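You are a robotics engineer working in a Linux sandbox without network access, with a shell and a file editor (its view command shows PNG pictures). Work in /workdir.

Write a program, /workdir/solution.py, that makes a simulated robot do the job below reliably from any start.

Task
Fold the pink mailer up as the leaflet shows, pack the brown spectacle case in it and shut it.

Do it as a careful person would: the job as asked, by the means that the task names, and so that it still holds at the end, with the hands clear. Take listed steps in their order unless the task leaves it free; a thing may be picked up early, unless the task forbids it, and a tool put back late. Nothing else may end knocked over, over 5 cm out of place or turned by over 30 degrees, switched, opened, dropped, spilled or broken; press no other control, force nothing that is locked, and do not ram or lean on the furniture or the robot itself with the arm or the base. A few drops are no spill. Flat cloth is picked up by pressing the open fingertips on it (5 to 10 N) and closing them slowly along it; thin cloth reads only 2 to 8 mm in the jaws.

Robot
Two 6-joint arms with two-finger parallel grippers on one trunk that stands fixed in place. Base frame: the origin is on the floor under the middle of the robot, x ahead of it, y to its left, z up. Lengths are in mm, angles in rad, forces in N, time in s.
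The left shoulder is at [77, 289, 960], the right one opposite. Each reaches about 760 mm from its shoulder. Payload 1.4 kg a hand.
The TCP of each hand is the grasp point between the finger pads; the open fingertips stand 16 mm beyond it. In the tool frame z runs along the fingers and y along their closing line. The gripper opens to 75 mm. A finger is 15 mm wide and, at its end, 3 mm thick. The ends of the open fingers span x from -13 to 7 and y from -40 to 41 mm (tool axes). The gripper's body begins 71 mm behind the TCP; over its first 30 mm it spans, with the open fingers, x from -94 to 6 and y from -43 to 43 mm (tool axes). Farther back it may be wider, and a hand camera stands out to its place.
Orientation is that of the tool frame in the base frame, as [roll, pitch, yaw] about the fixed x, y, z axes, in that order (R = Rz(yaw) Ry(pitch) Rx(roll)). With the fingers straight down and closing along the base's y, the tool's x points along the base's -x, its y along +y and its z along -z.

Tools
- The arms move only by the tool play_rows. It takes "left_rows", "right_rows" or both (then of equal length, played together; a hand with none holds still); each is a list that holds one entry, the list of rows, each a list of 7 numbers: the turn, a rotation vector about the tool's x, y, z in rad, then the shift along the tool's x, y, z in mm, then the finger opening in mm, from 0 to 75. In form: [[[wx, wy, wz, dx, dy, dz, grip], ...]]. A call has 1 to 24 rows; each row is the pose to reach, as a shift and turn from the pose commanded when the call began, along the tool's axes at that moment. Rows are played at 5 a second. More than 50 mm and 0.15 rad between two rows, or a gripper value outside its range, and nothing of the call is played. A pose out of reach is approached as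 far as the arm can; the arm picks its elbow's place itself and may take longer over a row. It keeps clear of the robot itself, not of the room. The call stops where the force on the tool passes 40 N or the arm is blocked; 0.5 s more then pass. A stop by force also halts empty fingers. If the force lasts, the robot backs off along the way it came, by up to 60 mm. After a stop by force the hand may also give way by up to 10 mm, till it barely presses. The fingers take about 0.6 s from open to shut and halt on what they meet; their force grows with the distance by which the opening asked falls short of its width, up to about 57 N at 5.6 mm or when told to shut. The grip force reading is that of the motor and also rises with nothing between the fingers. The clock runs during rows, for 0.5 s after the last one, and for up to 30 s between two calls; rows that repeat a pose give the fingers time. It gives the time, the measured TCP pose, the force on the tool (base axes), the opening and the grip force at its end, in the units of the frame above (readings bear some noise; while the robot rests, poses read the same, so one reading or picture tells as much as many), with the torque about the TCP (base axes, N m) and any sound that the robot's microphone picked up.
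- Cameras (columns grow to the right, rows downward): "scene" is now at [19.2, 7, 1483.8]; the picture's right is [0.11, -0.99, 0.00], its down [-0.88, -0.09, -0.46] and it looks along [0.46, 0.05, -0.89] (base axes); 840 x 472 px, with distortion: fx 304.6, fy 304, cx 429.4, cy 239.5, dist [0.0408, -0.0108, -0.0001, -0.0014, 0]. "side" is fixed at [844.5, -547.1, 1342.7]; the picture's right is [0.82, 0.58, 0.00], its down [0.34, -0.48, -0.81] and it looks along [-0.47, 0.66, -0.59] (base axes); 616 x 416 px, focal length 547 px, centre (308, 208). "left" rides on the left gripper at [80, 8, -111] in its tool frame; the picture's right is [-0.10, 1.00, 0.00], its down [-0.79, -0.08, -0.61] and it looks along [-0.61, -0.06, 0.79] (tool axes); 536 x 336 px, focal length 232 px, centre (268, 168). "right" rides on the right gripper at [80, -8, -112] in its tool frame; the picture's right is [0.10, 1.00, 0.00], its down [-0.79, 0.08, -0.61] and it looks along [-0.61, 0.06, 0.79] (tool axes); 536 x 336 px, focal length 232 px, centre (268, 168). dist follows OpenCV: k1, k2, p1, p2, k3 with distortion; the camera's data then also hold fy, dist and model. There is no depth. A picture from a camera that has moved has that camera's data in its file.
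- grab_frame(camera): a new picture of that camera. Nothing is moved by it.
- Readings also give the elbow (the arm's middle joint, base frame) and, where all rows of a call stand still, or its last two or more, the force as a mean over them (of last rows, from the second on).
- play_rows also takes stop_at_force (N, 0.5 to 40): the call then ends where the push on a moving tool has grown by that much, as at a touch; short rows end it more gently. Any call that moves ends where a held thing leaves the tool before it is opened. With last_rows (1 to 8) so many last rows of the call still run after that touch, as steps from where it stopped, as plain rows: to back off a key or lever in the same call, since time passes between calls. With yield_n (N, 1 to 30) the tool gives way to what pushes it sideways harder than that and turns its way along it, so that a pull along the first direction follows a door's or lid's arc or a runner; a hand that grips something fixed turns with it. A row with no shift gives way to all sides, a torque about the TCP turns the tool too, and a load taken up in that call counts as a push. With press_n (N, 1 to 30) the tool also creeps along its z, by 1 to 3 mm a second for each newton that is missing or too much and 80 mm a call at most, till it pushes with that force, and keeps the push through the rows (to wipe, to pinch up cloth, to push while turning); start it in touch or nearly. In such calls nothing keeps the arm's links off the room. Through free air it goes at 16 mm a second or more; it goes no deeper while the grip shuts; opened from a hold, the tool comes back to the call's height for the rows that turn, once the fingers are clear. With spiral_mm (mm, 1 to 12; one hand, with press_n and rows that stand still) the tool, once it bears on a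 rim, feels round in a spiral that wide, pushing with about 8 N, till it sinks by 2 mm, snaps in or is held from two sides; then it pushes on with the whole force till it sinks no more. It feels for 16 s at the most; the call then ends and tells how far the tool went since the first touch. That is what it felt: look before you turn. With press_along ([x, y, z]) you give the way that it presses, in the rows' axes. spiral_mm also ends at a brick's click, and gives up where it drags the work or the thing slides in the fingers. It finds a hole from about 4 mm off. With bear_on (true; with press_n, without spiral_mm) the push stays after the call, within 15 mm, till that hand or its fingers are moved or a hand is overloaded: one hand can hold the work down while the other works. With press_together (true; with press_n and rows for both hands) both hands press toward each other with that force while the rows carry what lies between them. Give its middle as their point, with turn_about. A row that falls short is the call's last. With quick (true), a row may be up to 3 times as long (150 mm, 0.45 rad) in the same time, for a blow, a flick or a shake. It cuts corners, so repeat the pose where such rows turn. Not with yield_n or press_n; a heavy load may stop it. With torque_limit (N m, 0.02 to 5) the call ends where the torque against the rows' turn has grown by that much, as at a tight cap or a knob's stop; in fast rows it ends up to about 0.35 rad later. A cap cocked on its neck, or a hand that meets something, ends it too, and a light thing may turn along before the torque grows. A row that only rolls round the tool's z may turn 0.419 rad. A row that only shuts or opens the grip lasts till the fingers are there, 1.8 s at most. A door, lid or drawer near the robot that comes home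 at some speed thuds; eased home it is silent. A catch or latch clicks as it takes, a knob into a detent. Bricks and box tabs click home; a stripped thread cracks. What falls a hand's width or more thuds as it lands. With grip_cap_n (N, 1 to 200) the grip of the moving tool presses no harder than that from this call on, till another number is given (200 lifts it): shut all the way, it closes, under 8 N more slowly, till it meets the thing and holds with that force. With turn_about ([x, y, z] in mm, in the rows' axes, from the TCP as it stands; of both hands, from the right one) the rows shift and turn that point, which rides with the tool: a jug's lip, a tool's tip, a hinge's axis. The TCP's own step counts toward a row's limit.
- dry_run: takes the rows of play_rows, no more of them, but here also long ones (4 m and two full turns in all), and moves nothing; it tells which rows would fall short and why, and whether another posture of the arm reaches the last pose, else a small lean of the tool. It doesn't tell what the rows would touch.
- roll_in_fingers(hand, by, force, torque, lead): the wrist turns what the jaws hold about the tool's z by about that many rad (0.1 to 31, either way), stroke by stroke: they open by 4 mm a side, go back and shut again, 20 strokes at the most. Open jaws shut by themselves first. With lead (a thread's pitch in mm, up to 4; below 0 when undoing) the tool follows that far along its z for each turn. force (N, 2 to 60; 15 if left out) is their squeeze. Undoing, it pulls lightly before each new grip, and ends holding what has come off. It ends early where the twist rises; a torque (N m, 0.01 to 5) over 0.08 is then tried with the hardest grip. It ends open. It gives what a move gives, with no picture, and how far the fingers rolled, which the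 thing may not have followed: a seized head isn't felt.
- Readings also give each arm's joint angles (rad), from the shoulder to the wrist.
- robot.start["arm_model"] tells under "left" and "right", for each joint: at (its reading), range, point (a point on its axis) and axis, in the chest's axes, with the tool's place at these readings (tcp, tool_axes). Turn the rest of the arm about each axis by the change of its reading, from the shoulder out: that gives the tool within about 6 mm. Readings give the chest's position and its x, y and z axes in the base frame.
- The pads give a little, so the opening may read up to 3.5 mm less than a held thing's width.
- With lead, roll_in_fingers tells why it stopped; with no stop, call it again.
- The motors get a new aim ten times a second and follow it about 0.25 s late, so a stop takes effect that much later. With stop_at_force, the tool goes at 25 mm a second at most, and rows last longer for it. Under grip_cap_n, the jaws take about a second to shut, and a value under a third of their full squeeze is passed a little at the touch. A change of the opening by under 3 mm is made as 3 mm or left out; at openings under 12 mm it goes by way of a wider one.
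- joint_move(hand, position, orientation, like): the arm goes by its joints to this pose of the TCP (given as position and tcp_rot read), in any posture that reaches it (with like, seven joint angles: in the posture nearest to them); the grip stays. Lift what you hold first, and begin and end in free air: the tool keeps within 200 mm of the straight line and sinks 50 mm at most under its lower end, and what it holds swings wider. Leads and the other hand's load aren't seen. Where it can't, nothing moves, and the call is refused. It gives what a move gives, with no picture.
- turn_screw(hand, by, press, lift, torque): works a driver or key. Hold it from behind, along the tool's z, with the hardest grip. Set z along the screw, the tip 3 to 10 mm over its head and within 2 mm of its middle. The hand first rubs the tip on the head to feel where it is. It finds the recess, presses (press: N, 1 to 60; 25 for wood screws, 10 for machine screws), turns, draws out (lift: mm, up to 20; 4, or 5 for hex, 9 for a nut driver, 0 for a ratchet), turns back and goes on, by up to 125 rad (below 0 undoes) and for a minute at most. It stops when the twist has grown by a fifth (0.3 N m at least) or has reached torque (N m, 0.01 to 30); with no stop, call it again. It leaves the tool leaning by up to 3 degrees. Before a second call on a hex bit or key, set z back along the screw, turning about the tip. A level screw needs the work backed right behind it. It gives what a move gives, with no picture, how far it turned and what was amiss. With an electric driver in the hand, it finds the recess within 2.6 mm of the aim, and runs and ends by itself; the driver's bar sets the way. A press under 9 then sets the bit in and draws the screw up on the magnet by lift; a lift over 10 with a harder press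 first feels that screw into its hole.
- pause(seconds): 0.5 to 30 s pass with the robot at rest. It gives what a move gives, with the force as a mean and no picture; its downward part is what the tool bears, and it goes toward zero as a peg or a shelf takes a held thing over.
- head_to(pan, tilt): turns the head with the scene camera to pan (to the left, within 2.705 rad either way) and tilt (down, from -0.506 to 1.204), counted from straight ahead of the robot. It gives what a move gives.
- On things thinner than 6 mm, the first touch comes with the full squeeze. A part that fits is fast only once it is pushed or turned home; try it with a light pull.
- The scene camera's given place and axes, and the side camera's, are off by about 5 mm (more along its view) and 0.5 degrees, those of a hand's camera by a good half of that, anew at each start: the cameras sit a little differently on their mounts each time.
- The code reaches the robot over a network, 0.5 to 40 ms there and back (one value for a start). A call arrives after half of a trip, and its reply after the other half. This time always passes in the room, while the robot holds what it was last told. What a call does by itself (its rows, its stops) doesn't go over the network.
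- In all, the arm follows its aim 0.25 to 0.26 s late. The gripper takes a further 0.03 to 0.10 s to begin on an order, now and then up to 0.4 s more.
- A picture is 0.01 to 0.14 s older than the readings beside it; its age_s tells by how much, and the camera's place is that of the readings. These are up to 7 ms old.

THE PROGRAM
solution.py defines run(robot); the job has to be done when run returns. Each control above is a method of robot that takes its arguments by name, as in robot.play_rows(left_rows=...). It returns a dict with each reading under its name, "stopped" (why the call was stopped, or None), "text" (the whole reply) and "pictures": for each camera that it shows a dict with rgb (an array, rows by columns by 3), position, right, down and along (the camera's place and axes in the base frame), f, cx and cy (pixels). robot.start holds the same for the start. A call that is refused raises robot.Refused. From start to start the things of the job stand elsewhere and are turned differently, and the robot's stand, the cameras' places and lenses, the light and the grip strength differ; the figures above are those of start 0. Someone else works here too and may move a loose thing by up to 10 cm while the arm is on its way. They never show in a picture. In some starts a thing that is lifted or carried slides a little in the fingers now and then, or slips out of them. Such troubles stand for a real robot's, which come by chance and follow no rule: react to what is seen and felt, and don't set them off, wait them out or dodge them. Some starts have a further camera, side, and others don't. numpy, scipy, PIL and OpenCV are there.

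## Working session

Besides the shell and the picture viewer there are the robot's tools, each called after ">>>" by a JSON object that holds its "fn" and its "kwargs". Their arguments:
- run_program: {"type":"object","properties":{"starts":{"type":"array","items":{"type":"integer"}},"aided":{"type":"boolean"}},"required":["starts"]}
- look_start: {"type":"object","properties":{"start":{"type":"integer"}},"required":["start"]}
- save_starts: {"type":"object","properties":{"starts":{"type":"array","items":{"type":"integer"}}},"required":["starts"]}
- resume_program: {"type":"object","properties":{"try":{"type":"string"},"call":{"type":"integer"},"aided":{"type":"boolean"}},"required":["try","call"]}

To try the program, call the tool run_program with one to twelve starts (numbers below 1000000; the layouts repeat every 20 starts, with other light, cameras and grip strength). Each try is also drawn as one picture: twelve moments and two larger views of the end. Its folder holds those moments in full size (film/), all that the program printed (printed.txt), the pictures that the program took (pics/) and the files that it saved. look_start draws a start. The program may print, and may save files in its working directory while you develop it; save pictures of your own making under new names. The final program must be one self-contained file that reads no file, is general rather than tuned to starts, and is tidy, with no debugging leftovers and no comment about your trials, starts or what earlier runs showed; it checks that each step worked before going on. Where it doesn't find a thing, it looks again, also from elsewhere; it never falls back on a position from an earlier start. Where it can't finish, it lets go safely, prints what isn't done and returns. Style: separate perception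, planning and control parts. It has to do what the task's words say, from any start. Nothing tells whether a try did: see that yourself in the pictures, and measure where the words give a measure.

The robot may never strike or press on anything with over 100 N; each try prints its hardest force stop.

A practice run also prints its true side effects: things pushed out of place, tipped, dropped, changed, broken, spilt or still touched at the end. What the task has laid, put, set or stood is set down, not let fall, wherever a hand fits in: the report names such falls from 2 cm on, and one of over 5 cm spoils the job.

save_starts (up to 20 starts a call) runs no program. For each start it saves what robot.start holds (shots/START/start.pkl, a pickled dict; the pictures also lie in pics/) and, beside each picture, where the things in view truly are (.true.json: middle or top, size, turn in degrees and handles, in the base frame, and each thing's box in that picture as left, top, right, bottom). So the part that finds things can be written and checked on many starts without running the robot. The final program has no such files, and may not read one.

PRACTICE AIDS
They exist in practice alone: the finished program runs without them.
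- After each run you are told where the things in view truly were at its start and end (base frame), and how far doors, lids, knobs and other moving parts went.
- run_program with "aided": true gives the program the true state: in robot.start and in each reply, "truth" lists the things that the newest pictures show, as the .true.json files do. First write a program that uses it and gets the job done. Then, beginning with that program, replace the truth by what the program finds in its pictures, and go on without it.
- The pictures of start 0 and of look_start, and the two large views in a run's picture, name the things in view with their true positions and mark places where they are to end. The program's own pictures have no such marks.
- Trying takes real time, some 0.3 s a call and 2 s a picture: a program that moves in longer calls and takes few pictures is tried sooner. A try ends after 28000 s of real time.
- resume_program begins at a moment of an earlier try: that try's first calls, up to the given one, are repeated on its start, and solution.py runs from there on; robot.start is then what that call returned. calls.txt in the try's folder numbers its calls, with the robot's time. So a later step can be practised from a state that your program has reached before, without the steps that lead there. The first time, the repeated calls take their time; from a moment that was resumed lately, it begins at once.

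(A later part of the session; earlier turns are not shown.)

```bash
cd /workdir/src; cat p8_steps.py
```

```text
# ------------------------------------------------------------------ the job


HANDOVER = np.array([540, -60, TABLE_Z])
PARKING = np.array([314, 104, 0])
SEARCH_PLACES = {"right": [(620, -250), (560, -50), (420, 50)], "left": [(520, 100), (380, 150)]}


def search_views(bench):
    """The scene camera's view, then those of the hands from over the table."""
    bench.rest(*SIDES)
    yield bench.view("scene")
    for side, places in SEARCH_PLACES.items():
        for x, y in places:
            yield bench.peer(side, np.array([x, y, TABLE_Z]))
        bench.rest(side)


def locate_case(bench):
    """Finds the case from afar, then from near by with the right hand's camera."""
    case = next((case for case in map(find_case, search_views(bench)) if case is not None), None)
    if case is None:
        raise Trouble("the case can't be found")
    if "left" in bench.watching:
        bench.rest("left")
    near = find_case(bench.peer("right", case[:3, 3]), case[:3, 3])
    return case if near is None else near


def take_case(bench, side, case, grasp):
    """Grasps the case and lifts it off the table; returns the hand's way in the case's frame."""
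    bench.approach(case, **{side: hovering(grasp)})
    bench.hands.follow(case, {side: [grasp.raised(30), grasp]})
    bench.hands.grip(side, 0, 30, 3)
    held = Way(inverse(case) @ bench.hands.tool(side), 0)
    if abs(bench.hands.width(side) - CASE[1]) > 7:
        raise Trouble("the case isn't in the jaws")
    bench.hands.follow(case, {side: [held.raised(18)]})
    return held


def move_case(bench, side, case, grasp, place):
    held, goal = take_case(bench, side, case, grasp), case_frame(bench.arms[side], place, grasp)
    bench.hands.follow(goal, {side: [held.raised(18), held.pushing(-Z * 2)]}, step=16)
    rep(bench, side, 'set', cams=())
    bench.hands.grip(side, OPEN, rows=2)
    bench.hands.follow(goal, {side: [grasp, grasp.raised(30), hovering(grasp)]})


def pull_case(bench, side, case, hook):
    pulled = hook.shifted(unit(hook.tool[:3, 0] * [1, 1, 0]) * 115)
    bench.approach(case, **{side: hovering(hook)})
    bench.hands.follow(case, {side: [hook.raised(30), hook, pulled, pulled.raised(70)]}, step=8)


def fetch_case(bench, case, place):
    """Brings the case to a place, or at least nearer to the right hand."""
    for side, goal in (("right", place), ("right", HANDOVER), ("left", HANDOVER)):
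        grasp = case_grasp(bench.arms[side], case, goal)
        if grasp:
            return move_case(bench, side, case, grasp, goal)
    for side in ("right", "left"):
        hook = case_hook(bench.arms[side], case)
        if hook:
            return pull_case(bench, side, case, hook)
    raise Trouble("the case is out of reach")


def park_case(bench, place):
    """Sets the case aside, where it's clear of the folding and easy to take."""
    for _ in range(5):
        case = locate_case(bench)
        print('case', case[:2, 3].round(), round(heading(case)), 'goal', place[:2].round(), TRUTH['C']['centre'], TRUTH['C']['yaw'], TRUTH['C']['tilt'])
        if np.linalg.norm(case[:2, 3] - place[:2]) < 25:
            return
        bench.attempt(fetch_case, case, place)
    raise Trouble("the case can't be set aside")


def slide_blank(bench, work):
    """Two fingertips slide the blank toward the work frame."""
    tracks = drag_tracks(bench.arms, bench.table, bench.frame, work)
    plans = {side: drag_ways(bench.arms[side], track, 9) for side, track in tracks.items()}
    bench.approach(ROOM, **{side: down[0] for side, (down, _) in plans.items()})
    bench.hands.follow(ROOM, {side: down for side, (down, _) in plans.items()})
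    bench.hands.drive(ROOM, {side: along for side, (_, along) in plans.items()}, step=10)
    bench.rise(60, *SIDES)
    bench.overlook()


def lift_side_flap(bench, side):
    """Pinches the flat inner wall against its crease and pivots, so that it keeps a set."""
    out = X * -SIDES[side]
    landing = lift_landing(bench.arms[side], bench.frame, out)
    bench.hold(side, landing)
    landed = bench.here(side, landing[0].point)
    bench.move(side, [lift_way(landed, out, tilt) for tilt in (-1.5, -0.5)])
    bench.hands.grip(side, 0, 13, 6)
    for tilts in ((0.5, 1.5, 2.5, 4, 6), (9, 13, 18), (24, 30), (36,), (42,), (48,)):
        ways = [lift_way(landed, out, tilt) for tilt in tilts]
        if bench.hands.width(side) < 32 or not can_reach(bench.arms[side], [bench.frame @ ways[-1].tool]):
            break
        bench.move(side, ways, grip=0, step=2, grip_cap_n=14 if tilts[0] < 9 else 20)
    rep(bench, side, 'up', cams=())
    bench.hands.grip(side, OPEN)
    bench.move(side, [lift_way(landed, out, 15, 5), lift_way(landed, out, 15, 0).raised(50)], grip=OPEN)


def lift_front_wall(bench):
    """The left hand tilts the blank by its flap, so that the right one can take the front wall."""
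    outside, under, lifted, lowered = flap_lift_ways()
    bench.hold("left", [outside.raised(90), outside.raised(12), outside, under])
    bench.hands.grip("left", 0, 15, 2)
    bench.move("left", [lifted], grip=0)
    pinch = front_pinch_ways()
    bench.hold("right", [pinch[0].backed(110), pinch[0]])
    rep(bench, 'right', 'under', pinch[0].point); zs(bench)
    bench.move("left", [lowered], grip=0)
    bench.move("right", pinch[1:], grip_cap_n=200)
    bench.hands.grip("right", 0, 30, 2)
    rep(bench, 'right', 'clamp')
    bench.move("left", [under.raised(8)], grip=0)
    bench.hands.grip("left", 36, rows=1)
    bench.move("left", [outside.shifted([-10, 0, 4]), outside.shifted([-20, 0, 60])])
    bench.move("right", [pinch[-1].pushing(-Z * 4)])
    rep(bench, 'right', 'press')
    bench.move("right", [*pinch[-2::-1], pinch[0].backed(110)], grip_cap_n=200)


def scoop_back_wall(bench):
    """A press on the lifted front wall tips the lid off the table, so that a finger gets under."""
    rests = bench.angles
    hold = holding((-10, -8), 18, 12, 8, -33)
    touch, flat = (at(hold[-1].tool[:3, :3], [-25, -56.5 - 32 * cos(a), BOARD + 32 * sin(a)])
                   for a in (rests["front"], 0))
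    bench.hold("right", [touch.raised(70), touch.raised(8), touch, flat.pushing(-Z * 6)])
    rep(bench, 'right', 'seesaw', cams=('side',))
    under = scoop_ways(rests, [8])[0].shifted([4, -4, 0])
    bench.hold("left", [under.shifted([-90, -40, 90]), under.shifted([-72, -5, 25]), under.shifted([-62, 0, 0]), under])
    rep(bench, 'left', 'under', under.point, cams=('side',))
    bench.move("right", [flat, touch.raised(15), hold[-1].raised(45), *hold[1:]])
    rep(bench, 'right', 'hold', cams=('side',))
    bench.drive(left=scoop_ways(rests, [20, 32, 44, 56, 68, 78, 86, 88]))
    rep(bench, 'left', 'end', under.point, cams=('side',))
    back = scoop_ways({**rests, "back": 43}, [70, 55, 43])
    clear = back[-1].shifted([0, 10, -10])
    bench.move("left", [*back, clear, clear.shifted([-85, -10, 25]), clear.shifted([-100, -40, 80])])
    bench.leave("right")


def raise_back_wall(bench):
    """Folds the back wall far over, so that it springs back to about upright."""
    rests = bench.angles
    rest = rests["back"]
    hold = holding((20, -33), 12, 11, 28, -42)
    bench.hold("right", hold)
    ways = back_wall_ways(rests, [*np.linspace(rest - 8, 110, 8), 119, 128, 136, 143, 149, 152, 152])
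    behind = ways[0].shifted(np.array([0, sin(rest), -cos(rest)]) * np.interp(rest, [45, 80], [26, 10]) + Z * 4)
    entry = (([-120, -40, 80], 22), ([-100, -5, 20], 22), ([-58, 6, -1], 15), ([0, 6, -3], 3))
    bench.hold("left", [behind.shifted(shift).swivelled(angle) for shift, angle in entry])
    bench.drive(left=ways, right=braced(hold[-1], ways))
    rep(bench, 'left', 'end', cams=())
    back = back_wall_ways({**rests, "back": 78}, [132, 117, 102, 89, 78])
    bench.move_both(left=back, right=[hold[-1]])
    bench.move("left", [back[-1].shifted([0, 22, -3]), back[-1].shifted([-60, 30, 20]), back[-1].shifted([-110, 15, 60])])
    bench.leave("right")


def raise_front_wall(bench):
    rests = bench.angles
    hold = holding((0, 13), 19, 182, -26, -8)
    ways = front_wall_ways(rests, [*np.linspace(rests["front"], 130, 10), 140, 148, 156, 163, 168, 168])
    bench.hold("left", hold)
    bench.hold("right", [ways[0].shifted([0, -30, 70]), ways[0].shifted([0, -14, 3]), ways[0].shifted([0, -3, 0])])
    bench.drive(right=ways, left=braced(hold[-1], ways))
    rep(bench, 'right', 'end', cams=())
    back = front_wall_ways({**rests, "front": 90}, [145, 130, 115, 100, 88])
    bench.move_both(right=back, left=[hold[-1]])
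    bench.move("right", [back[-1].shifted([0, -15, 5]), back[-1].shifted([20, -25, 70])])
    bench.leave("left")


def fold_ears(bench, side, ears):
    """One hand holds the base while the other bends ears in far enough to stay."""
    rests = dict(bench.angles)
    bench.hold(OTHER[side], holding(*EAR_HOLDS[OTHER[side]]))
    for ear in ears:
        ways = ear_ways(rests, ear, [*np.linspace(rests[ear] - 25, 140, 10), 152, 158])
        above = ways[0].backed(100) if "back" in ear else ways[0].raised(70)
        if ear == ears[0]:
            bench.approach(**{side: above})
        bench.move(side, [above, ways[0].backed(0)])
        bench.drive(**{side: ways[1:]})
        rep(bench, side, 'end', cams=('side',))
        rests[ear] = 78
        back = ear_ways(rests, ear, [140, 120, 100])
        bench.move(side, [*back, back[-1].backed(100)])
    bench.leave(OTHER[side])


def take_front_wall(bench, side):
    grasp = front_grasp(side)
    bench.hold(side, [grasp.raised(90), grasp.raised(30), grasp])
    bench.hands.grip(side, 0, 15, 3)


def leave_front_wall(bench, side):
    bench.hands.grip(side, front_grasp(side).opening, rows=2)
    bench.move(side, [front_grasp(side).raised(90)])


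def shift_tray(bench, goal):
    """Takes the tray by its front wall and slides it to a frame."""
    take_front_wall(bench, "left")
    held = Way(bench.here("left").tool, 0)
    bench.frame = goal
    bench.move("left", [held], step=6)
    leave_front_wall(bench, "left")


def square_walls(bench):
    """Sets front and back wall upright against each other, so that their ears stand low enough for the rolls."""
    come, push = squaring_ways(bench.angles)
    take_front_wall(bench, "right")
    bench.hold("left", come)
    bench.drive(2, left=push)
    rep(bench, 'left', 'end', TIP_EDGE)
    bench.move("left", [push[2].shifted([0, 8, 0]), *come[::-1]])
    leave_front_wall(bench, "right")


def hold_tray(bench, side):
    """A hand keeps the tray in place: by the roll on its side if that is closed, else by the base."""
    if not is_closed(bench.angles, side):
        return bench.hold(side, holding(*WALL_HOLDS[side]))
    grasp = roll_grasp(side)
    bench.hold(side, [grasp.raised(90), grasp.raised(40), grasp])
    bench.hands.grip(side, 0, 30, 3)
    bench.move(side, [Way(bench.here(side).tool, 0, force=-Z * 10)])
    bench.frame = bench.frame @ pose(np.eye(3), X * (bench.here(side).place() - apply(grasp.tool, TIP)))


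def release_tray(bench, side):
    if is_closed(bench.angles, side):
        bench.move(side, [bench.here(side)])
        bench.hands.grip(side, roll_grasp(side).opening, rows=2)
    bench.leave(side)


def crease_side_wall(bench, side):
    """Breaks in the creases at the outer wall's top and foot, which the softer third one would spare."""
    hold_tray(bench, OTHER[side])
    sheathe = sheathe_ways(bench.angles, side)
    bench.hold(side, [sheathe[0].raised(90), sheathe[0].raised(12), sheathe[0]])
    bench.drive(5, **{side: sheathe[1:]})
    for radius in np.arange(52, 68, 4) + 5 * is_closed(bench.angles, OTHER[side]):
        bench.drive(5, **{side: clamp_ways(side, radius)})
        bench.hands.grip(side, 0, 45, 5)
        rep(bench, side, 'clamp', sheathe[-1].point)
        if all(bench.reaches(side, way, 15, step=5, grip=0) for way in crease_ways(side, min(radius, 57))):
            bench.felt.add(f"{side} wall creased")
            break
        bench.hands.grip(side, 21)
    bench.hands.grip(side, 30)
    here = bench.here(side)
    bench.move(side, [here.backed(0), here.backed(90)])
    release_tray(bench, OTHER[side])


def crimp_side_wall(bench, side):
    """The shut jaws lean inward till the tabs click, then ease off. Returns whether they did."""
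    for lean in range(0, 37, 4):
        bench.move(side, [crimp_way(side, lean, 57, min(4 + lean / 2, 12))], grip_cap_n=200)
        clicked = "click" in bench.hands.reading["text"]
        if clicked:
            break
    rep(bench, side, f'crimp{lean}')
    for cap in (57, 38, 22, 10):
        bench.move(side, [crimp_way(side, lean + 5, cap, cap / 5)], grip_cap_n=cap)
        bench.hands.grip(side, 0, cap, 2)
    way = crimp_way(side, lean + 5, 0, 0)
    way.opening = bench.hands.width(side) + 14
    bench.move(side, [way], grip_cap_n=200)
    bench.hands.grip(side, way.opening, rows=2)
    bench.move(side, [way.backed(25), way.backed(45), way.backed(45).raised(50)])
    return clicked


def close_side_wall(bench, side):
    """Stands the outer wall up and rolls the inner one over the ears, till its tabs click."""
    rests, other = bench.angles, OTHER[side]
    hold_tray(bench, other)
    stand = stand_ways(side, [*np.linspace(min(rests[f"{side} outer"], 25) - 10, 89, 5), 89])
    bench.hold(side, [stand[0].backed(90), stand[0].backed(0)])
    for ways in (stand[1:], roll_over_ways(side)):
        bench.drive(6, **{side: ways})
    for cap in (12, 30):
        bench.move(side, [crimp_way(side, 0, cap, 2)], grip_cap_n=cap)
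        bench.hands.grip(side, 0, cap, 3)
        rep(bench, side, 'squeeze', stand[0].point)
    if bench.hands.width(side) < 5:
        raise Trouble(f"the {side} wall isn't in the jaws")
    release_tray(bench, other)
    bench.rest(other)
    if crimp_side_wall(bench, side):
        bench.angles = {**rests, **locked({**rests, **roll(side, 90, 179)})}


def pack_case(bench):
    case = locate_case(bench)
    grasp = case_grasp(bench.arms["right"], case)
    print('case', case[:2, 3].round(), round(heading(case)), TRUTH['C']['centre'], TRUTH['C']['yaw'])
    if grasp is None:
        fetch_case(bench, case, apply(bench.frame, PARKING))
        return
    seated = seat_way(take_case(bench, "right", case, grasp))
    for shift in ([225, 10, 18], [215, -10, 72], [0, -10, 72]):
        bench.move("right", [seated.shifted(shift)], step=20)
        if abs(bench.hands.width("right") - CASE[1]) > 7:
            raise Trouble("the case has slipped")
        rep(bench, 'right', 'over', cams=())
    bench.move("right", [seated.raised(55)])
    seat_case(bench, seated)


def centre_case(bench):
    """Takes the packed case again and sets it in the middle, so that the wings have room."""
    grasp = packed_grasp(bench.case)
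    bench.hold("right", [grasp.shifted([30, -30, 110]), grasp.raised(55), grasp])
    bench.hands.grip("right", 0, 30, 3)
    held = Way(bench.here("right").tool, 0)
    bench.move("right", [held.raised(6)])
    seat_case(bench, seat_way(Way(inverse(bench.case) @ held.tool)))


def seat_case(bench, seated):
    bench.move("right", [seated.raised(8), seated.pushing(-Z * 3)])
    rep(bench, 'right', 'down')
    seated.opening = 62
    bench.hands.grip("right", 62, rows=2)
    bench.move("right", [seated, seated.raised(55), seated.shifted([30, -30, 110])])


def carry_tray(bench, goal):
    """Takes the packed tray between both hands and slides it to a frame."""
    clasps = {side: clasp_ways(side) for side in SIDES}
    bench.approach(**{side: ways[0] for side, ways in clasps.items()})
    bench.move_both(**{side: ways[1:-1] for side, ways in clasps.items()})
    start, count = bench.frame, 2 + int(np.abs(difference(bench.frame, goal) / [6, 6, 6, 20, 20, 20]).max())
    for share in np.linspace(0, 1, count):
        bench.frame = between(start, goal, share)
        bench.move_both(**{side: ways[-1:] for side, ways in clasps.items()})
    rep(bench, 'left', 'carried'); rep(bench, 'right', 'carried')
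    bench.move_both(**{side: ways[-2::-1] for side, ways in clasps.items()})


def bend_flaps(bench, flaps, stages):
    """Each hand named takes a flap of the lid and leads it through folds, so that they keep a set."""
    rests = bench.angles
    entries = {side: flap_grip_ways(rests, side, flap) for side, flap in flaps.items()}
    bench.approach(**{side: ways[0] for side, ways in entries.items()})
    bench.move_both(**entries)
    bench.hands.play({side: [(bench.hands.goal[side], NO_LOAD, 0)] * 3 for side in flaps}, grip_cap_n=30)
    for folds in stages:
        ways = {side: turned(rests, folds, flap, entries[side][-1]) for side, flap in flaps.items()}
        press = -Z * 4 / len(flaps) * (folds is not stages[-1])
        bench.hands.follow(bench.frame, {side: [way.pushing(press)] for side, way in ways.items()}, grip=0)
        rep(bench, list(flaps)[0], 'bend')
    bench.move_both(**{side: [way, way, way.backed(60)] for side, way in ways.items()})
    rep(bench, list(flaps)[0], 'free')


def bend_wings(bench):
    bend_flaps(bench, {side: f"{side} wing" for side in SIDES}, WING_FOLDS)


def bend_tuck(bench):
    bend_flaps(bench, {"left": "tuck"}, TUCK_FOLDS)


def double_wing(bench, side):
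    """While the lid is held by its tuck flap, a bent wing is folded flat on it, so that it stays square."""
    other = OTHER[side]
    hold = flap_grip_ways(bench.angles, other, "tuck", corner=True)
    come, push, leave = wing_ways(bench.angles, side)
    bench.hold(other, hold)
    bench.hands.grip(other, 0, 45, 3)
    held = Way(hold[-1].tool, 0, force=-Z * 4)
    bench.move(other, [held])
    bench.hold(side, come)
    bench.drive(3, **{side: push, other: braced(held, push)})
    bench.hands.grip(side, 0, 50, 10)
    rep(bench, side, 'flat', push[-1].point)
    bench.move_both(**{side: leave, other: [held]})
    rep(bench, side, 'free', push[-1].point)
    bench.move(other, [Way(held.tool), hold[-1], *hold[::-1]])


def crease_lid(bench):
    """Takes the lid down once, so that it stays half shut."""
    ways = lid_crease_ways(bench.angles)
    bench.hold("right", [ways[0].shifted([15, 5, 35]), ways[0].shifted([0, 6, 8])])
    bench.move("right", ways, step=8)
    rep(bench, 'right', 'lower', TIP_EDGE)
    bench.move("right", [ways[-1].shifted([0, 8, 40]), ways[-1].shifted([0, 30, 85]), ways[-1].shifted([40, 30, 110])])


def hook_lid(bench, hook):
    bench.hold("left", [hook.shifted([-110, 35, 70]), hook.shifted([0, 22, 28]), hook.shifted([0, 10, 4]), hook.shifted([0, 3, 0])])


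def unhook_lid(bench):
    bench.move("left", bench.entries["left"][::-1])


def fold_tuck(bench):
    """While the left hand holds the lid ajar, the right one takes the tuck flap well past square."""
    hook, fold = tuck_crease_ways(bench.angles)
    hook_lid(bench, hook[0])
    bench.hold("right", [fold[0].shifted([60, -22, 40]), fold[0].shifted([0, -14, 4])])
    bench.chase(left=hook[:1] * 2 + hook, right=[fold[0].shifted([0, -y, 4]) for y in (6, 0)] + fold)
    rep(bench, 'right', 'bent', TIP_EDGE)
    reached = bench.here("right", TIP_EDGE).place()[1]
    back = [way.shifted(0) for way in fold[-2:1:-2] if way.place()[1] < reached + 5]
    bench.move_both(right=[*back, fold[1].shifted([0, -15, 0])], left=[hook[0].shifted([0, 5, 0])])
    bench.move("right", bench.entries["right"])
    unhook_lid(bench)


def shut_lid(bench):
    """The left hand brings the lid down while the right one steers the tuck flap inside the front wall."""
    hook, tuck = tuck_in_ways(bench.angles)
    hook_lid(bench, hook[0])
    bench.hold("right", [tuck[0].shifted([50, -15, 40]), tuck[0].shifted([0, 0, 8])])
    tucked = bench.chase(left=hook, right=tuck)
    rep(bench, 'right', 'in', TIP_EDGE)
    way = bench.here("right")
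    bench.move_both(right=[way.shifted([0, -20, 8]), way.shifted([70, -40, 40])],
                    left=[hook_way(78, 4) if tucked else hook[0]])
    rep(bench, 'left', 'alone', hook[0].point)
    if tucked:
        bench.drive(6, left=[hook_way(lid, 5) for lid in (82, 88)])
    rep(bench, 'left', 'shut', hook[0].point)
    unhook_lid(bench)


def press_lid(bench):
    """Presses the lid home near its front edge."""
    touch = lid_way(bench.angles["lid"], 0, 92)
    bench.hold("left", [touch.raised(60), touch.raised(10), touch])
    bench.move("left", [lid_way(90, 2, 92), lid_way(90, 10, 92)], step=4)
    rep(bench, 'left', 'home', TIP_EDGE)
    bench.felt.add("lid pressed")
    bench.rise(50, "left")
```

```bash
cd /workdir/src; cat p6_plan.py
```

```text
# ------------------------------------------------------------------ planning


def stance(camera, lean_x=0.0, lean_y=0.0):
    """A hand pointing down, its camera toward that bearing, its wrist leant toward x and y."""
    return rotation(np.radians([-lean_y, lean_x, 0])) @ turn(Z, camera) @ np.diag([1.0, -1, -1])


def at(matrix, place, point=TIP, opening=0.0, **push):
    """The way that brings a point of the hand to a place."""
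    return Way(pose(matrix, np.asarray(place, float) - matrix @ point), opening, point, **push)


def pad(matrix, toward, opening=OPEN):
    """The inner edge of the fingertip that lies in that direction."""
    return TIP + Y * np.sign(matrix[:, 1] @ toward) * opening / 2


HAND_HULL = np.vstack([finger_corners(1, OPEN), finger_corners(-1, OPEN), PALM, CAMERA_BODY])
INWARD = unit([1, 1, 0])


def is_clear(arm, joints, floor, depth):
    """Whether hand and wrist are above a height, off the robot's body and not too far in."""
    tool, axles, _ = arm.chain(joints)
    points = np.vstack([apply(tool, HAND_HULL), axles[3:] - [40, 0, 40]])
    return (points[:, 2].min() > floor and (points @ INWARD).max() < depth
            and not ((points[:, 0] < 215) & (points[:, 2] < 875)).any()
            and np.linalg.norm(points[:, :2], axis=1).min() > 190
            and (joints > arm.limits[0] + 0.05).all() and (joints < arm.limits[1] - 0.05).all())


def rest_joints(arm):
    s = SIDES[arm.side]
    return arm.solve(pose(stance(180 - 20 * s), [270, 370 * s, 980]), arm.home)[0]


def survey_joints(arm, frame, seed, count=8):
    """Postures as unlike as may be, one after another, from which the hand sees the blank."""
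    random, depth = np.random.default_rng(seed), frame[:3, 3] @ INWARD + 200
    start, options = rest_joints(arm), []
    for _ in range(600):
        target = apply(frame, [random.uniform(-60, 60), random.uniform(-30, 70), 0])
        home = bearing(arm.points[1] - target)
        toward, lean = home + random.uniform(-120, 120), random.uniform(0, 45)
        matrix = stance(home + random.uniform(-100, 100), lean * cos(toward), lean * sin(toward))
        camera = pose(matrix, [0, 0, 0]) @ arm.mount
        place = target - camera[:3, 2] * random.uniform(250, 340) - camera[:3, 3]
        if camera[2, 2] < -0.6:
            joints, miss = arm.solve(pose(matrix, place), start)
            if miss < 1 and 0.5 < joints[2] < 2.7 and is_clear(arm, joints, TABLE_Z + 80, depth):
                options.append(joints)
        if len(options) == 60:
            break
    chosen = [np.median(options, 0)]
    while len(chosen) <= count:
        chosen.append(max(options, key=lambda a: min(np.linalg.norm(a - b) for b in chosen)))
    route, left = [start], chosen[1:]
    while left:
        route.append(left.pop(np.argmin([np.linalg.norm(a - route[-1]) for a in left])))
    return route[1:]


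def lookout_joints(arm, target, toward, distance, near, steepest):
    """The posture in which the hand's camera looks at the target from that bearing.

    The picture begins so near before the target, which keeps the most of it clear of the fingers.
    """
    out = np.array([cos(toward), sin(toward), 0])
    for slant in range(steepest, 80, 5):
        eye = target + distance * (out * sin(slant) + Z * cos(slant))
        lean = bearing([eye[2] - TABLE_Z, distance * sin(slant) - near])
        matrix = stance(toward, *out[:2] * lean)
        joints, miss = arm.solve(pose(matrix, eye - matrix @ arm.mount[:3, 3]), arm.home)
        if miss < 1 and joints[2] > 0.4:
            break
    return joints


def work_frame(table, farther=0):
    """Where on the table the mailer is folded: between the arms, its lid away from them."""
    footing = [(98, -56, 0), (0, -108, 0), (200, 0, 0)]
    for y in range(-20, 200, 5):
        frame = on_table(425 + farther, y, -70)
        if least_margin(table, apply(frame, footing)) > 20:
            return frame
    raise Trouble("there is no room on the table to fold the mailer")


def can_reach(arm, tools):
    joints = arm.home
    for tool in tools:
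        joints, miss = arm.solve(tool, joints)
        if miss > 1 or joints[2] < 0.3:
            return False
    return True


def hovering(way):
    return way.raised(30).backed(35)


def easiest(options, scales, way_for, usable):
    """The usable way with the smallest options, or None."""
    ordered = sorted(product(*options), key=lambda option: np.linalg.norm(np.divide(option, scales)))
    return next(filter(usable, (way_for(*option) for option in ordered)), None)


def can_come_down(arm, frame, way):
    return can_reach(arm, [frame @ stage.tool for stage in (hovering(way), way.raised(30), way)])


def case_grasp(arm, case, place=None):
    """The jaws across the case, the wrist leaning toward its nearer end, so as to reach the place too."""
    end, flank = np.sign(apply(inverse(case), arm.points[1])[:2])

    def way_for(lean, tilt, along):
        matrix = turn(X, -flank * tilt) @ stance(90 - 90 * end, end * lean)
        return at(matrix, [end * along, 0, 5 + 40 * sin(tilt) + max(lean - 33, 0) / 2], opening=OPEN)

    def usable(way):
        return can_come_down(arm, case, way) and (
            place is None or can_come_down(arm, case_frame(arm, place, way), way))

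    return easiest(((0, 15, 30, 40, 47), (0, 6, 12), (0, 20, 40, 55)), (25, 8, 22), way_for, usable)


def case_hook(arm, case):
    """Both fingertips behind a case that lies too far off and broadside to be grasped."""
    end, flank = np.sign(apply(inverse(case), arm.points[1])[:2])

    def way_for(lean, skew, along):
        toward = flank * (90 - skew * end)
        return at(stance(toward, lean * cos(toward), lean * sin(toward)),
                  [end * along, -flank * (42 + 37 * sin(skew)), 18], TIP_EDGE, OPEN)

    return easiest(((30, 40, 45, 50), (0, 15, 30), (0, 20, 40)), (25, 15, 20), way_for,
                   lambda way: can_come_down(arm, case, way))


def case_frame(arm, place, grasp):
    """The case at a place, with the end by which it's grasped toward the arm's shoulder."""
    return on_table(*place[:2], bearing(arm.points[1] - place) + 180 * (grasp.tool[0, 0] < 0))


def seat_way(held):
    """Sets the held case down on the base, the wrist leaning to the right and away from the lid."""
    level = max((pose(turn(Z, yaw), [0.5, 2, BOARD]) @ held.tool for yaw in (0, 180)), key=lambda tool: tool[0, 0])
    tilt = 17 - np.degrees(np.arcsin(level[1, 2]))
    return at(turn(X, tilt) @ level[:3, :3], apply(level, TIP) + Z * 12 * abs(sin(tilt)))


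def packed_grasp(case):
    return Way(case @ at(turn(X, 15) @ stance(0, 25), [15, 2, 12]).tool, 64)


def pressing(arm, place, **push):
    """A shut hand on a place near the table, leaning toward its shoulder as far as it must."""
    home = arm.points[1] - place
    lean, toward = np.clip((np.linalg.norm(home[:2]) - 430) / 3.8, 0, 50), bearing(home)
    return at(stance(toward, lean * cos(toward), lean * sin(toward)), place, **push)


def drag_tracks(arms, table, frame, goal):
    """For each hand, the track of a spot on the blank by which it's slid toward the goal."""
    spots = np.array(list(product(range(-190, 191, 20), range(-90, 251, 20), [BOARD])))
    rim = 18 * np.array([(cos(a), sin(a), 0) for a in range(0, 360, 45)])
    spots = spots[(panel_at(spots[:, None] + rim) >= 0).all(1)]
    for share in (1, 0.6, 0.3):
        tracks = np.stack([apply(between(frame, goal, part), spots)
                           for part in np.linspace(0, share, 9)], 1)
        usable = np.array([t[:, 0].min() > 315 and least_margin(table, t) > 25 for t in tracks])
        reach = [np.linalg.norm(tracks - arm.points[1], axis=2).max(1) for arm in arms.values()]
        strain = [np.where(usable & (r < 635), np.maximum(r, 520), np.inf) for r in reach]
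        apart = tracks[:, None] - tracks[None]
        span = np.linalg.norm(apart[:, :, 0], axis=-1)
        cost = np.where((span > 200) & (apart[..., 1].min(-1) > 150),
                        strain[0][:, None] + strain[1] - span / 3, np.inf)
        if np.isfinite(cost.min()):
            return dict(zip(arms, tracks[list(np.unravel_index(cost.argmin(), cost.shape))]))
    raise Trouble("the blank is out of the hands' reach")


def drag_ways(arm, track, press):
    """The ways of a hand that comes down on a spot, and of one that slides it along a track."""
    down, length = -Z * press, np.linalg.norm(track[-1] - track[0])
    drive = (track[-1] - track[0]) / max(length, 10)
    return ([pressing(arm, track[0] + Z * 50), pressing(arm, track[0] + Z * 4),
             pressing(arm, track[0], force=down)],
            [pressing(arm, place, force=down + 0.5 * press * drive, drive=drive)
             for place in [*track, track[-1]]])


def lift_landing(arm, frame, out):
    """Open fingers astride a side flap: one comes down inside its top crease, one beyond its edge.

    The wrist leans toward the robot as far as the arm needs for the pivot and the camera has room.
    """
    for lean in (15, 22, 29, 35):
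        matrix = turn(np.cross(out, Z), -4.5) @ stance(270, 0, -lean)
        way = at(matrix, out * 134.5 + Z * (BOARD + 5 * sin(lean - 15)), pad(matrix, -out), OPEN)
        if (can_reach(arm, [frame @ lift_way(way, out, tilt).tool for tilt in (0, 25, 50)])
                or apply(frame @ way.tool, CAMERA_BODY)[:, 0].min() < 270):
            break
    return [way.raised(80), way.raised(12), way.raised(4), way.pushing(-Z * 15)]


def lift_way(landed, out, tilt, press=21):
    """The hand pivots on the inner fingertip, so that the outer one takes the flap's edge up."""
    return at(turn(np.cross(out, Z), tilt) @ landed.tool[:3, :3], landed.place(), landed.point,
              landed.opening, force=-Z * press)


def flap_lift_ways():
    """Jaws outside the left flap and over it, then with the blank tilted a lot and a little."""
    outside, under = (astride("left", out, 7, 30, 45, 2) for out in (220, 194))
    return [outside, under] + [at(turn(X, -tilt) @ under.tool[:3, :3], [-out, 0, height], under.point)
                               for tilt, out, height in ((6, 190, 110), (4, 197, 50))]


def front_pinch_ways():
    """Jaws that slide over the lifted front wall and shut on it, bending it up."""
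    matrix = turn(X, 40) @ stance(0, 30)
    return [at(matrix, [28, y, z], pad(matrix, -Y, opening), opening) for y, z, opening in
            ((-91, 6, 62), (-90, 6, 45), (-89, 7, 30), (-80, 13, 15), (-68, 22, 0))]


def through(keys, step=16):
    """Rows of numbers filled in between, so that the first one changes by a step at most."""
    keys = np.array(keys, float)
    rows = [keys[0]]
    for a, b in zip(keys, keys[1:]):
        count = max(1, int(np.ceil(abs(b[0] - a[0]) / step)))
        rows += [a + (b - a) * (k + 1) / count for k in range(count)]
    return rows


def folding(rests, folds, panel, spot, matrix, point=TIP, opening=0.0, stay=0.0):
    """The way that holds creases at the given angles by pushing on a spot of a panel's outside.

    stay is a further force toward the crease, which keeps the finger on and the mailer down.
    """
    poses = panel_poses({**rests, **folds})
    frame, (creases, axes) = poses[NAMES.index(panel)], crease_lines(poses)
    place = apply(frame, [*spot, -BOARD / 2])
    levers = [np.cross(axes[j], place - creases[j]) for j in map(NAMES.index, folds)]
    moments = [crease_moment(name, angle, rests.get(name, 0)) for name, angle in folds.items()]
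    force = np.linalg.lstsq(levers, moments, rcond=None)[0] - frame[:3, :3] @ PANELS[panel][2] * stay
    return at(matrix, place, point, opening, force=force, drive=frame[:3, 2])


def rolling(rests, folds, panel, edge, matrix, opening, stay=0.0, depth=13, back=False):
    """A finger that takes a panel along by its edge and rolls over that onto its face.

    It reaches past the edge by the depth, and pushes with the pad of the outer finger
    or else with the back of the inner one.
    """
    out, frame = PANELS[panel][2], panel_poses({**rests, **folds})[NAMES.index(panel)]
    facing = Y * np.sign(matrix[:, 1] @ -out)
    tip = TIP + facing * (opening / 2 + 2.5 if back else -opening / 2)
    shank = tip + depth * (0.27 * back * facing - Z)
    if matrix @ (tip - shank) @ frame[:3, 2] > 0:
        return folding(rests, folds, panel, edge - out[:2] * depth, matrix, tip, opening, stay)
    askew = 1 - (matrix @ facing @ frame[:3, 2]) ** 2
    return folding(rests, folds, panel, edge, matrix, shank, opening, stay + 2.5 * askew ** 0.5)


def holding(place, force, *lean):
    """A shut hand that comes down on the base to keep it from sliding."""
    way = at(stance(*lean), [*place, BOARD])
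    above = way.backed(90)
    return [above.shifted(-Y * max(above.place()[1] + 30, 0)), way.raised(14), way.raised(4),
            way.pushing(-Z * force)]


def blend(angle, marks, *stances):
    """The stance that lies among those given as the angle does among their marks."""
    return stance(*(np.interp(angle, marks, values) for values in zip(*stances)))


def scoop_ways(rests, angles):
    """Open jaws reach over the lid's left rim, and the lower one takes it up."""
    def way(angle):
        matrix = blend(angle, [15, 88], (270, -62, -10), (235, -69, -20))
        return folding(rests, {"back": angle}, "back", (-82, 128), matrix, pad(matrix, -Z), OPEN)

    return [way(angle) for angle in angles]


def braced(hold, ways):
    """The ways of a holding hand that takes up the sideways push of the other one."""
    return [hold.pushing(-0.7 * way.force * [1, 1, 0]) for way in ways]


def back_wall_ways(rests, angles):
    def way(angle):
        matrix = blend(angle, [45, 70, 100, 135, 160], (278, -67, -5), (273, -62, 6), (268, -52, 14), (268, -46, 14), (268, -24, 8))
        spot = [np.interp(angle, [70, 120], ends) for ends in ([-64, -64], [130, 110])]
        return folding(rests, {"back": angle}, "back", spot, matrix)

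    return [way(angle) for angle in angles]


def squaring_ways(rests):
    """The left hand comes in behind the back wall and pushes it upright."""
    ways = [folding(rests, {"back": angle}, "back", (-77, 100), blend(angle, [60, 95], (285, -44, 13), (280, -44, 8)),
                    TIP_EDGE) for angle in np.linspace(rests["back"] - 8, 96, 5)]
    behind = ways[0].shifted([0, 8, 0])
    return [behind.shifted([-85, -55, 65]), behind.shifted([-58, -4, 12]), behind], ways


def front_grasp(side):
    return at(flanking(side, 23), [-33 * SIDES[side], -56.5, 30], opening=36)


def front_wall_ways(rests, angles):
    def way(angle):
        matrix = blend(angle, [60, 110], (23, 39, -25), (23, 39, -45))
        return rolling(rests, {"front": angle}, "front", np.array([62, -108.0]), matrix, 20, 1)

    return [way(angle) for angle in angles]


def finger_edges(side, opening):
    """Points along the four long edges of one finger."""
    corners = finger_corners(side, opening).reshape(-1, 4, 3)
    return np.vstack([np.linspace(a, b, 6).reshape(-1, 3) for a, b in zip(corners[:3], corners[1:])])


def nudging(rests, folds, panel, spot, matrix, finger=0, opening=0):
    """Shut fingers, or the one given, push on a panel's outside with whichever part leads.

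    The spot is where the tip lies over the panel.
    """
    index = NAMES.index(panel)
    points = np.vstack([finger_edges(side, opening) for side in ([finger] if finger else (1, -1))])
    axes = panel_poses({**rests, **folds})[index, :3, :3]
    flat = (points - TIP - Y * finger * opening / 2) @ matrix.T @ axes + [*spot, 0]
    lead = np.where(panel_at(flat) == index, flat[:, 2], -np.inf).argmax()
    return folding(rests, folds, panel, flat[lead, :2], matrix, points[lead], opening)


def ear_way(rests, ear, angle, matrix):
    spot = [np.interp(angle, [70, 130], ends) for ends in ([138, 135], [69, 76])]
    return nudging(rests, {ear: angle}, ear, np.sign(PANELS[ear][3][0]) * spot, matrix)


EAR_STANCES = {"left back ear": ((248, -46, -5), (273, -39, -23), (276, -8, -38)),
               "left front ear": ((318, -30, -6), (268, -38, -13), (210, -40, -3)),
               "right back ear": ((224, 35, -23), (228, 42, -22), (236, 12, -40)),
               "right front ear": ((232, 31, -12), (275, 40, -14), (305, 47, -3))}
EAR_HOLDS = {"right": ((78, 0), 14, -5, 36, -4), "left": ((-65, -3), 14, 186, -20, 0)}


def ear_ways(rests, ear, angles):
    return [ear_way(rests, ear, angle, blend(angle, [20, 70, 158], *EAR_STANCES[ear])) for angle in angles]


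WALL_HOLDS = {"left": ((-42, -6), 17, 270, -10, -23), "right": ((32, -12), 17, 268, 8, -24)}


def astride(side, out, height, opening, lean, tilt=30, swivel=0):
    """Jaws astride a side flap, placed by the tip of the outer finger and leaning outward."""
    s = -SIDES[side]
    matrix = turn(Z, -swivel * s) @ turn(Y, lean * s) @ stance(270, 0, -tilt)
    return at(matrix, [out * s, 0, height], pad(matrix, X * s, opening), opening)


def roll_grasp(side):
    return astride(side, 112, 24, 36, 0, 40)


def on_outer_wall(angle, radius):
    """How far out and how high a place on a side wall's outer face lies."""
    return (98 + radius * cos(angle) + BOARD / 2 * sin(angle),
            BOARD / 2 + radius * sin(angle) - BOARD / 2 * cos(angle))


def sheathing(side, push, *row):
    deeper, lift = turn(Y, -row[3] * SIDES[side]) @ -Z, turn(Y, -row[3] * SIDES[side]) @ X * SIDES[side]
    return astride(side, *row).pushing(push * (deeper + 0.7 * lift), deeper)


def sheathe_ways(rests, side):
    """Open jaws slide over the lifted side flap as far as its top crease, raising it a little."""
    out, _, height = np.abs(apply(panel_poses(rests)[NAMES.index(f"{side} inner")], X * -206.5 * SIDES[side]))
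    if height > 38:
        rows = [(0, out + 35, height + 10, 44, 38, 27), (1, out + 8, height - 25, 44, 38, 27)]
    else:
        rows = [(0, 220, 7, 36, 42, 5, 16), (1, 196, 7, 36, 42, 5, 16), (3, 172, 6, 34, 42, 8, 10),
                (2, 162, 11, 30, 40, 14, 4), (3, 153, 19, 27, 35, 21)]
    return [sheathing(side, *row) for row in (*rows, (3, 145, 26, 24, 30, 27))]


def clamp_ways(side, radius):
    """The jaws close on the flap, their tips that far from the outer wall's foot."""
    return [sheathing(side, push, *on_outer_wall(34, radius), opening, 27) for push, opening in ((3, 21), (2, 13), (2, 5))]


def crease_ways(side, radius):
    """The shut jaws keep the flap straight while they lay the outer wall down and take it up again."""
    ways = []
    for angle, lean, push in ((26, 14, -2), (17, 2, -3), (8, -9, -4), (3, -18, -6), (15, -14, 0),
                              (35, -12, 1), (52, -12, 2), (64, -12, 2), (50, -4, 0), (34, 8, 0)):
        way = astride(side, *np.add(on_outer_wall(angle, radius), [0, 1]), 3, lean)
        ways.append(way.pushing(turn(Y, angle * SIDES[side]) @ Z * push))
    return ways


def stand_ways(side, angles):
    """With the flap between the wide open jaws, the outer finger stands the outer wall up."""
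    inward = [turn(Y, angle * SIDES[side]) @ Z for angle in angles]
    return [astride(side, *on_outer_wall(angle, 44 - angle / 15), OPEN, np.interp(angle, [45, 89], [45, 58]),
                    np.interp(angle, [30, 75], [18, 30])).pushing(np.interp(angle, [35, 65], [1.5, 3.5]) * way, way)
            for angle, way in zip(angles, inward)]


def roll_over_ways(side):
    """The outer finger backs the outer wall while the inner one takes the inner wall down."""
    return [astride(side, 100, height, opening, lean).pushing(-Z * press + X * 1.5 * SIDES[side], -Z)
            for height, opening, lean, press in ((38, 56, 59, 0), (38, 53, 46, 0), (39, 50, 34, 1), (39, 46, 18, 2),
                                                 (35, 42, 7, 3), (29, 36, 2, 3), (24, 30, 0, 3), (21, 23, 0, 2))]


def crimp_way(side, lean, squeeze, press):
    """The jaws, shut on the roll, lean inward, so that the inner finger drags the inner wall down."""
    s, depth = -SIDES[side], 30
    opening = (8.4 + depth * sin(lean)) / cos(lean)
    way = astride(side, 99.4, 52, opening, -lean)
    corner = way.point - Z * depth / cos(30)
    return at(way.tool[:3, :3], way.place() - Y * depth * sin(30) / cos(30), corner, force=-Z * press,
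              torque=-Y * s * squeeze * (depth + 4) * min(lean / 6, 1))


def flanking(side, lean):
    """A hand that comes in from its own side of the mailer, its jaws astride the lid."""
    s = -SIDES[side]
    return stance(90 - 90 * s, lean * s)


def clasp_ways(side):
    """A fingertip that comes to the middle of a closed side wall and pushes on it."""
    s = -SIDES[side]
    way = at(turn(Y, 52 * s) @ stance(270), [100 * s, 0, 24])
    return [way.shifted([50 * s, 0, 70]), way.shifted([22 * s, 0, 0]), way.shifted([3 * s, 0, 0]),
            way.pushing(-X * 4 * s)]


def flap_grip_ways(rests, side, flap, corner=False):
    """Open jaws slide over the edge of one of the lid's flaps, or over the tuck flap's corner."""
    s = -SIDES[side]
    x, y, lean = (57, 231, 60) if corner else (22, 238, 42) if flap == "tuck" else (110, 165, 52)
    flat = {**rests, flap: 0, "back": 90, "lid": 0}
    way = at(flanking(side, lean), apply(panel_poses(flat)[NAMES.index(flap)], [x * s, y, 0]), opening=40)
    return [turned(flat, rests, flap, way.backed(length)) for length in (85, 45, 0)]


def turned(rests, folds, panel, way):
    """The way of a hand that rides on a panel, once creases are folded to new angles."""
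    before, after = (panel_poses(angles)[NAMES.index(panel)] for angles in (rests, {**rests, **folds}))
    return Way(after @ inverse(before) @ way.tool, way.opening)


WING_FOLDS = [{"left wing": angle, "right wing": angle} for angle in (20, 36, 53, 70, 86, 42)]
TUCK_FOLDS = [{"tuck": angle} for angle in (20, 34, 48, 62, 76, 37)]


def wing_way(rests, side, angle):
    """One finger takes a wing round, while the other one closes in behind the lid."""
    s, wing, radius = -SIDES[side], f"{side} wing", 29
    opening = radius * sin(max(angle, 90)) + np.interp(angle, [90, 120], [11, 6])
    way = nudging(rests, {wing: angle}, wing, (s * (87.5 + radius), 170), flanking(side, 55), s, opening)
    unbacked = np.array([1, angle < 90, 0])
    return Way(way.tool, opening, way.point, way.force * unbacked * (angle > rests[wing]), way.drive * unbacked)


def wing_ways(rests, side):
    """The ways by which a hand comes to a bent wing, takes it round to the lid, and lets it go."""
    s = -SIDES[side]
    angles = [*np.linspace(rests[f"{side} wing"] - 16, 112, 7), 127, 142, 155, 166]
    ways = [wing_way(rests, side, angle) for angle in angles]
    matrix = ways[-1].tool[:3, :3]
    out = [at(matrix, [x * s, y, 113], pad(matrix, Y, opening), opening)
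           for x, y, opening in ((64, 62, 22), (72, 63, 42), (82, 66, 66))]
    return ([ways[0].shifted([55 * s, 8, 40]), ways[0].shifted([14 * s, 8, 0]), ways[0]],
            ways[1:], [*out, out[-1].backed(70)])


def on_lid(folds, x, y):
    """A place on the outside of the lid or its tuck flap."""
    panel = "tuck" if y > PANELS["tuck"][1][1] else "lid"
    return apply(panel_poses({"back": 90, **folds})[NAMES.index(panel)], [x, y, -BOARD / 2])


LID_AJAR = 58


def lid_crease_ways(rests):
    """The right hand takes the lid down, first by its tuck flap, where a push is steep enough not to slide it."""
    keys = [(-5, 0, 33, 25, 25, 0), (6, 8, 32, 24, 28, 0.7), (20, 12, 30, 21, 33, 0.9), (42, 10, 25, 16, 38, 0.9),
            (60, 10, 21, 12, 40, 1), (81, 10, 17, 8, 40, 1)]
    ways, straight = [], np.interp(rests["tuck"], [38, 58], [1, 0])
    for lid, bent, radius, back, lean, force in through(keys, 9):
        if lid > rests["lid"] - 12:
            folds = {"lid": lid, "tuck": rests["tuck"] + bent * straight}
            place = on_lid(folds, 10, 217.5 + radius - 26 * (1 - straight))
            ways.append(at(turn(X, back) @ flanking("right", lean), place, TIP_EDGE,
                           force=turn(X, min(lid + folds["tuck"], 90)) @ -Y * force))
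    return ways


def lid_way(lid, force, radius=56):
    """The left hand bears on the lid."""
    down = turn(X, lid) @ -Y
    return at(flanking("left", 50), on_lid({"lid": lid}, -10, 107.5 + radius), TIP_EDGE,
              force=down * force, drive=down)


def hook_way(lid, force, backing=0.0, slack=0.0):
    """One finger of the left hand backs the mailer, and the other one bears on the lid, but for the slack."""
    front, rear = on_lid({"lid": lid}, 10, 161), np.array([10, 58.5, 41])
    opening = min(np.linalg.norm(rear - front) / cos(16) + slack, OPEN)
    matrix = turn(X, bearing((rear - front)[1:])) @ turn(Z, 16) @ flanking("left", 57)
    down = turn(X, lid) @ -Y
    return at(matrix, front, TIP_EDGE - Y * (opening / 2 - slack), opening, force=down * force - Y * backing, drive=down)


def tuck_crease_ways(rests):
    """Both hands' ways: the back of the right one's fingers takes the tuck flap in by its edge."""
    lefts, rights = [], []
    for tuck in (*np.linspace(rests["tuck"], 128, 10), 128):
        slope, force = LID_AJAR + tuck, np.interp(tuck - rests["tuck"], [-5, 45], [0, 5.5])
        edge, lean = on_lid({"lid": LID_AJAR, "tuck": tuck}, -8, 262.5), np.interp(slope, [135, 160, 188], [2, 14, 30])
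        depth, push = min(12, edge[2] - 62), turn(X, lean - 24) @ Y
        tip = edge - Z * depth - Y * (2.5 + depth * np.interp(slope, [135, 175], [0.3, -0.1]))
        rights.append(at(turn(X, lean) @ flanking("right", 45), tip, TIP_EDGE, force=push * force, drive=push))
        bearing_down = np.interp(slope, [110, 188], [0.8, 4.5])
        lefts.append(hook_way(LID_AJAR + 2, bearing_down, 0.8 * force - 0.35 * bearing_down))
    return lefts, rights


def tuck_in_ways(rests):
    """Both hands' ways: the right one's tip takes the tuck flap in by its face and rides down with it.

    The tip keeps its hold at first only while the lid springs against it, so the hook bears late.
    """
    lefts, rights, bent = [], [], rests["tuck"]
    for lid, tuck, slack, back in ((48, bent - 12, 11, 20), (55, bent + 3, 11, 20), (62, bent + 12, 11, 22), (62, 82, 11, 26),
                                   (60, 92, 10, 30), (58, 101, 4, 32), (57, 110, 0, 32), (56, 119, 0, 32), (56, 119, 0, 32), (56, 119, 0, 32),
                                   (62, 119, 0, 32), (67, 119, 0, 34), (71, 117, 0, 36), (73, 112, 0, 38), (73, 102, 0, 40)):
        way = folding({**rests, "back": 90}, {"lid": lid, "tuck": tuck}, "tuck", (-8, 248), turn(X, back) @ flanking("right", 35),
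                      TIP_EDGE - Y * 2.5)
        rights.append(way if tuck > bent else way.shifted(0))
        lefts.append(hook_way(59 if slack else lid + 2, 0 if slack else 1.5, max(way.force[1] - 1.5, 0), slack))
    return lefts, rights


def packing_frame(table, farther):
    """Where on the table the tray is packed and shut: near by, its lid pointing away."""
    footing = [(70, -35, 0), (-70, -35, 0)]
    for step in range(0, 150, 5):
        x, y = 398 + farther + step / 4, step
        frame = on_table(x, y, bearing([x, y]) * 0.5 - 87)
        if least_margin(table, apply(frame, footing)) > max(45 - step / 2, 20):
            return frame
    raise Trouble("there is no room on the table to pack the mailer")
```

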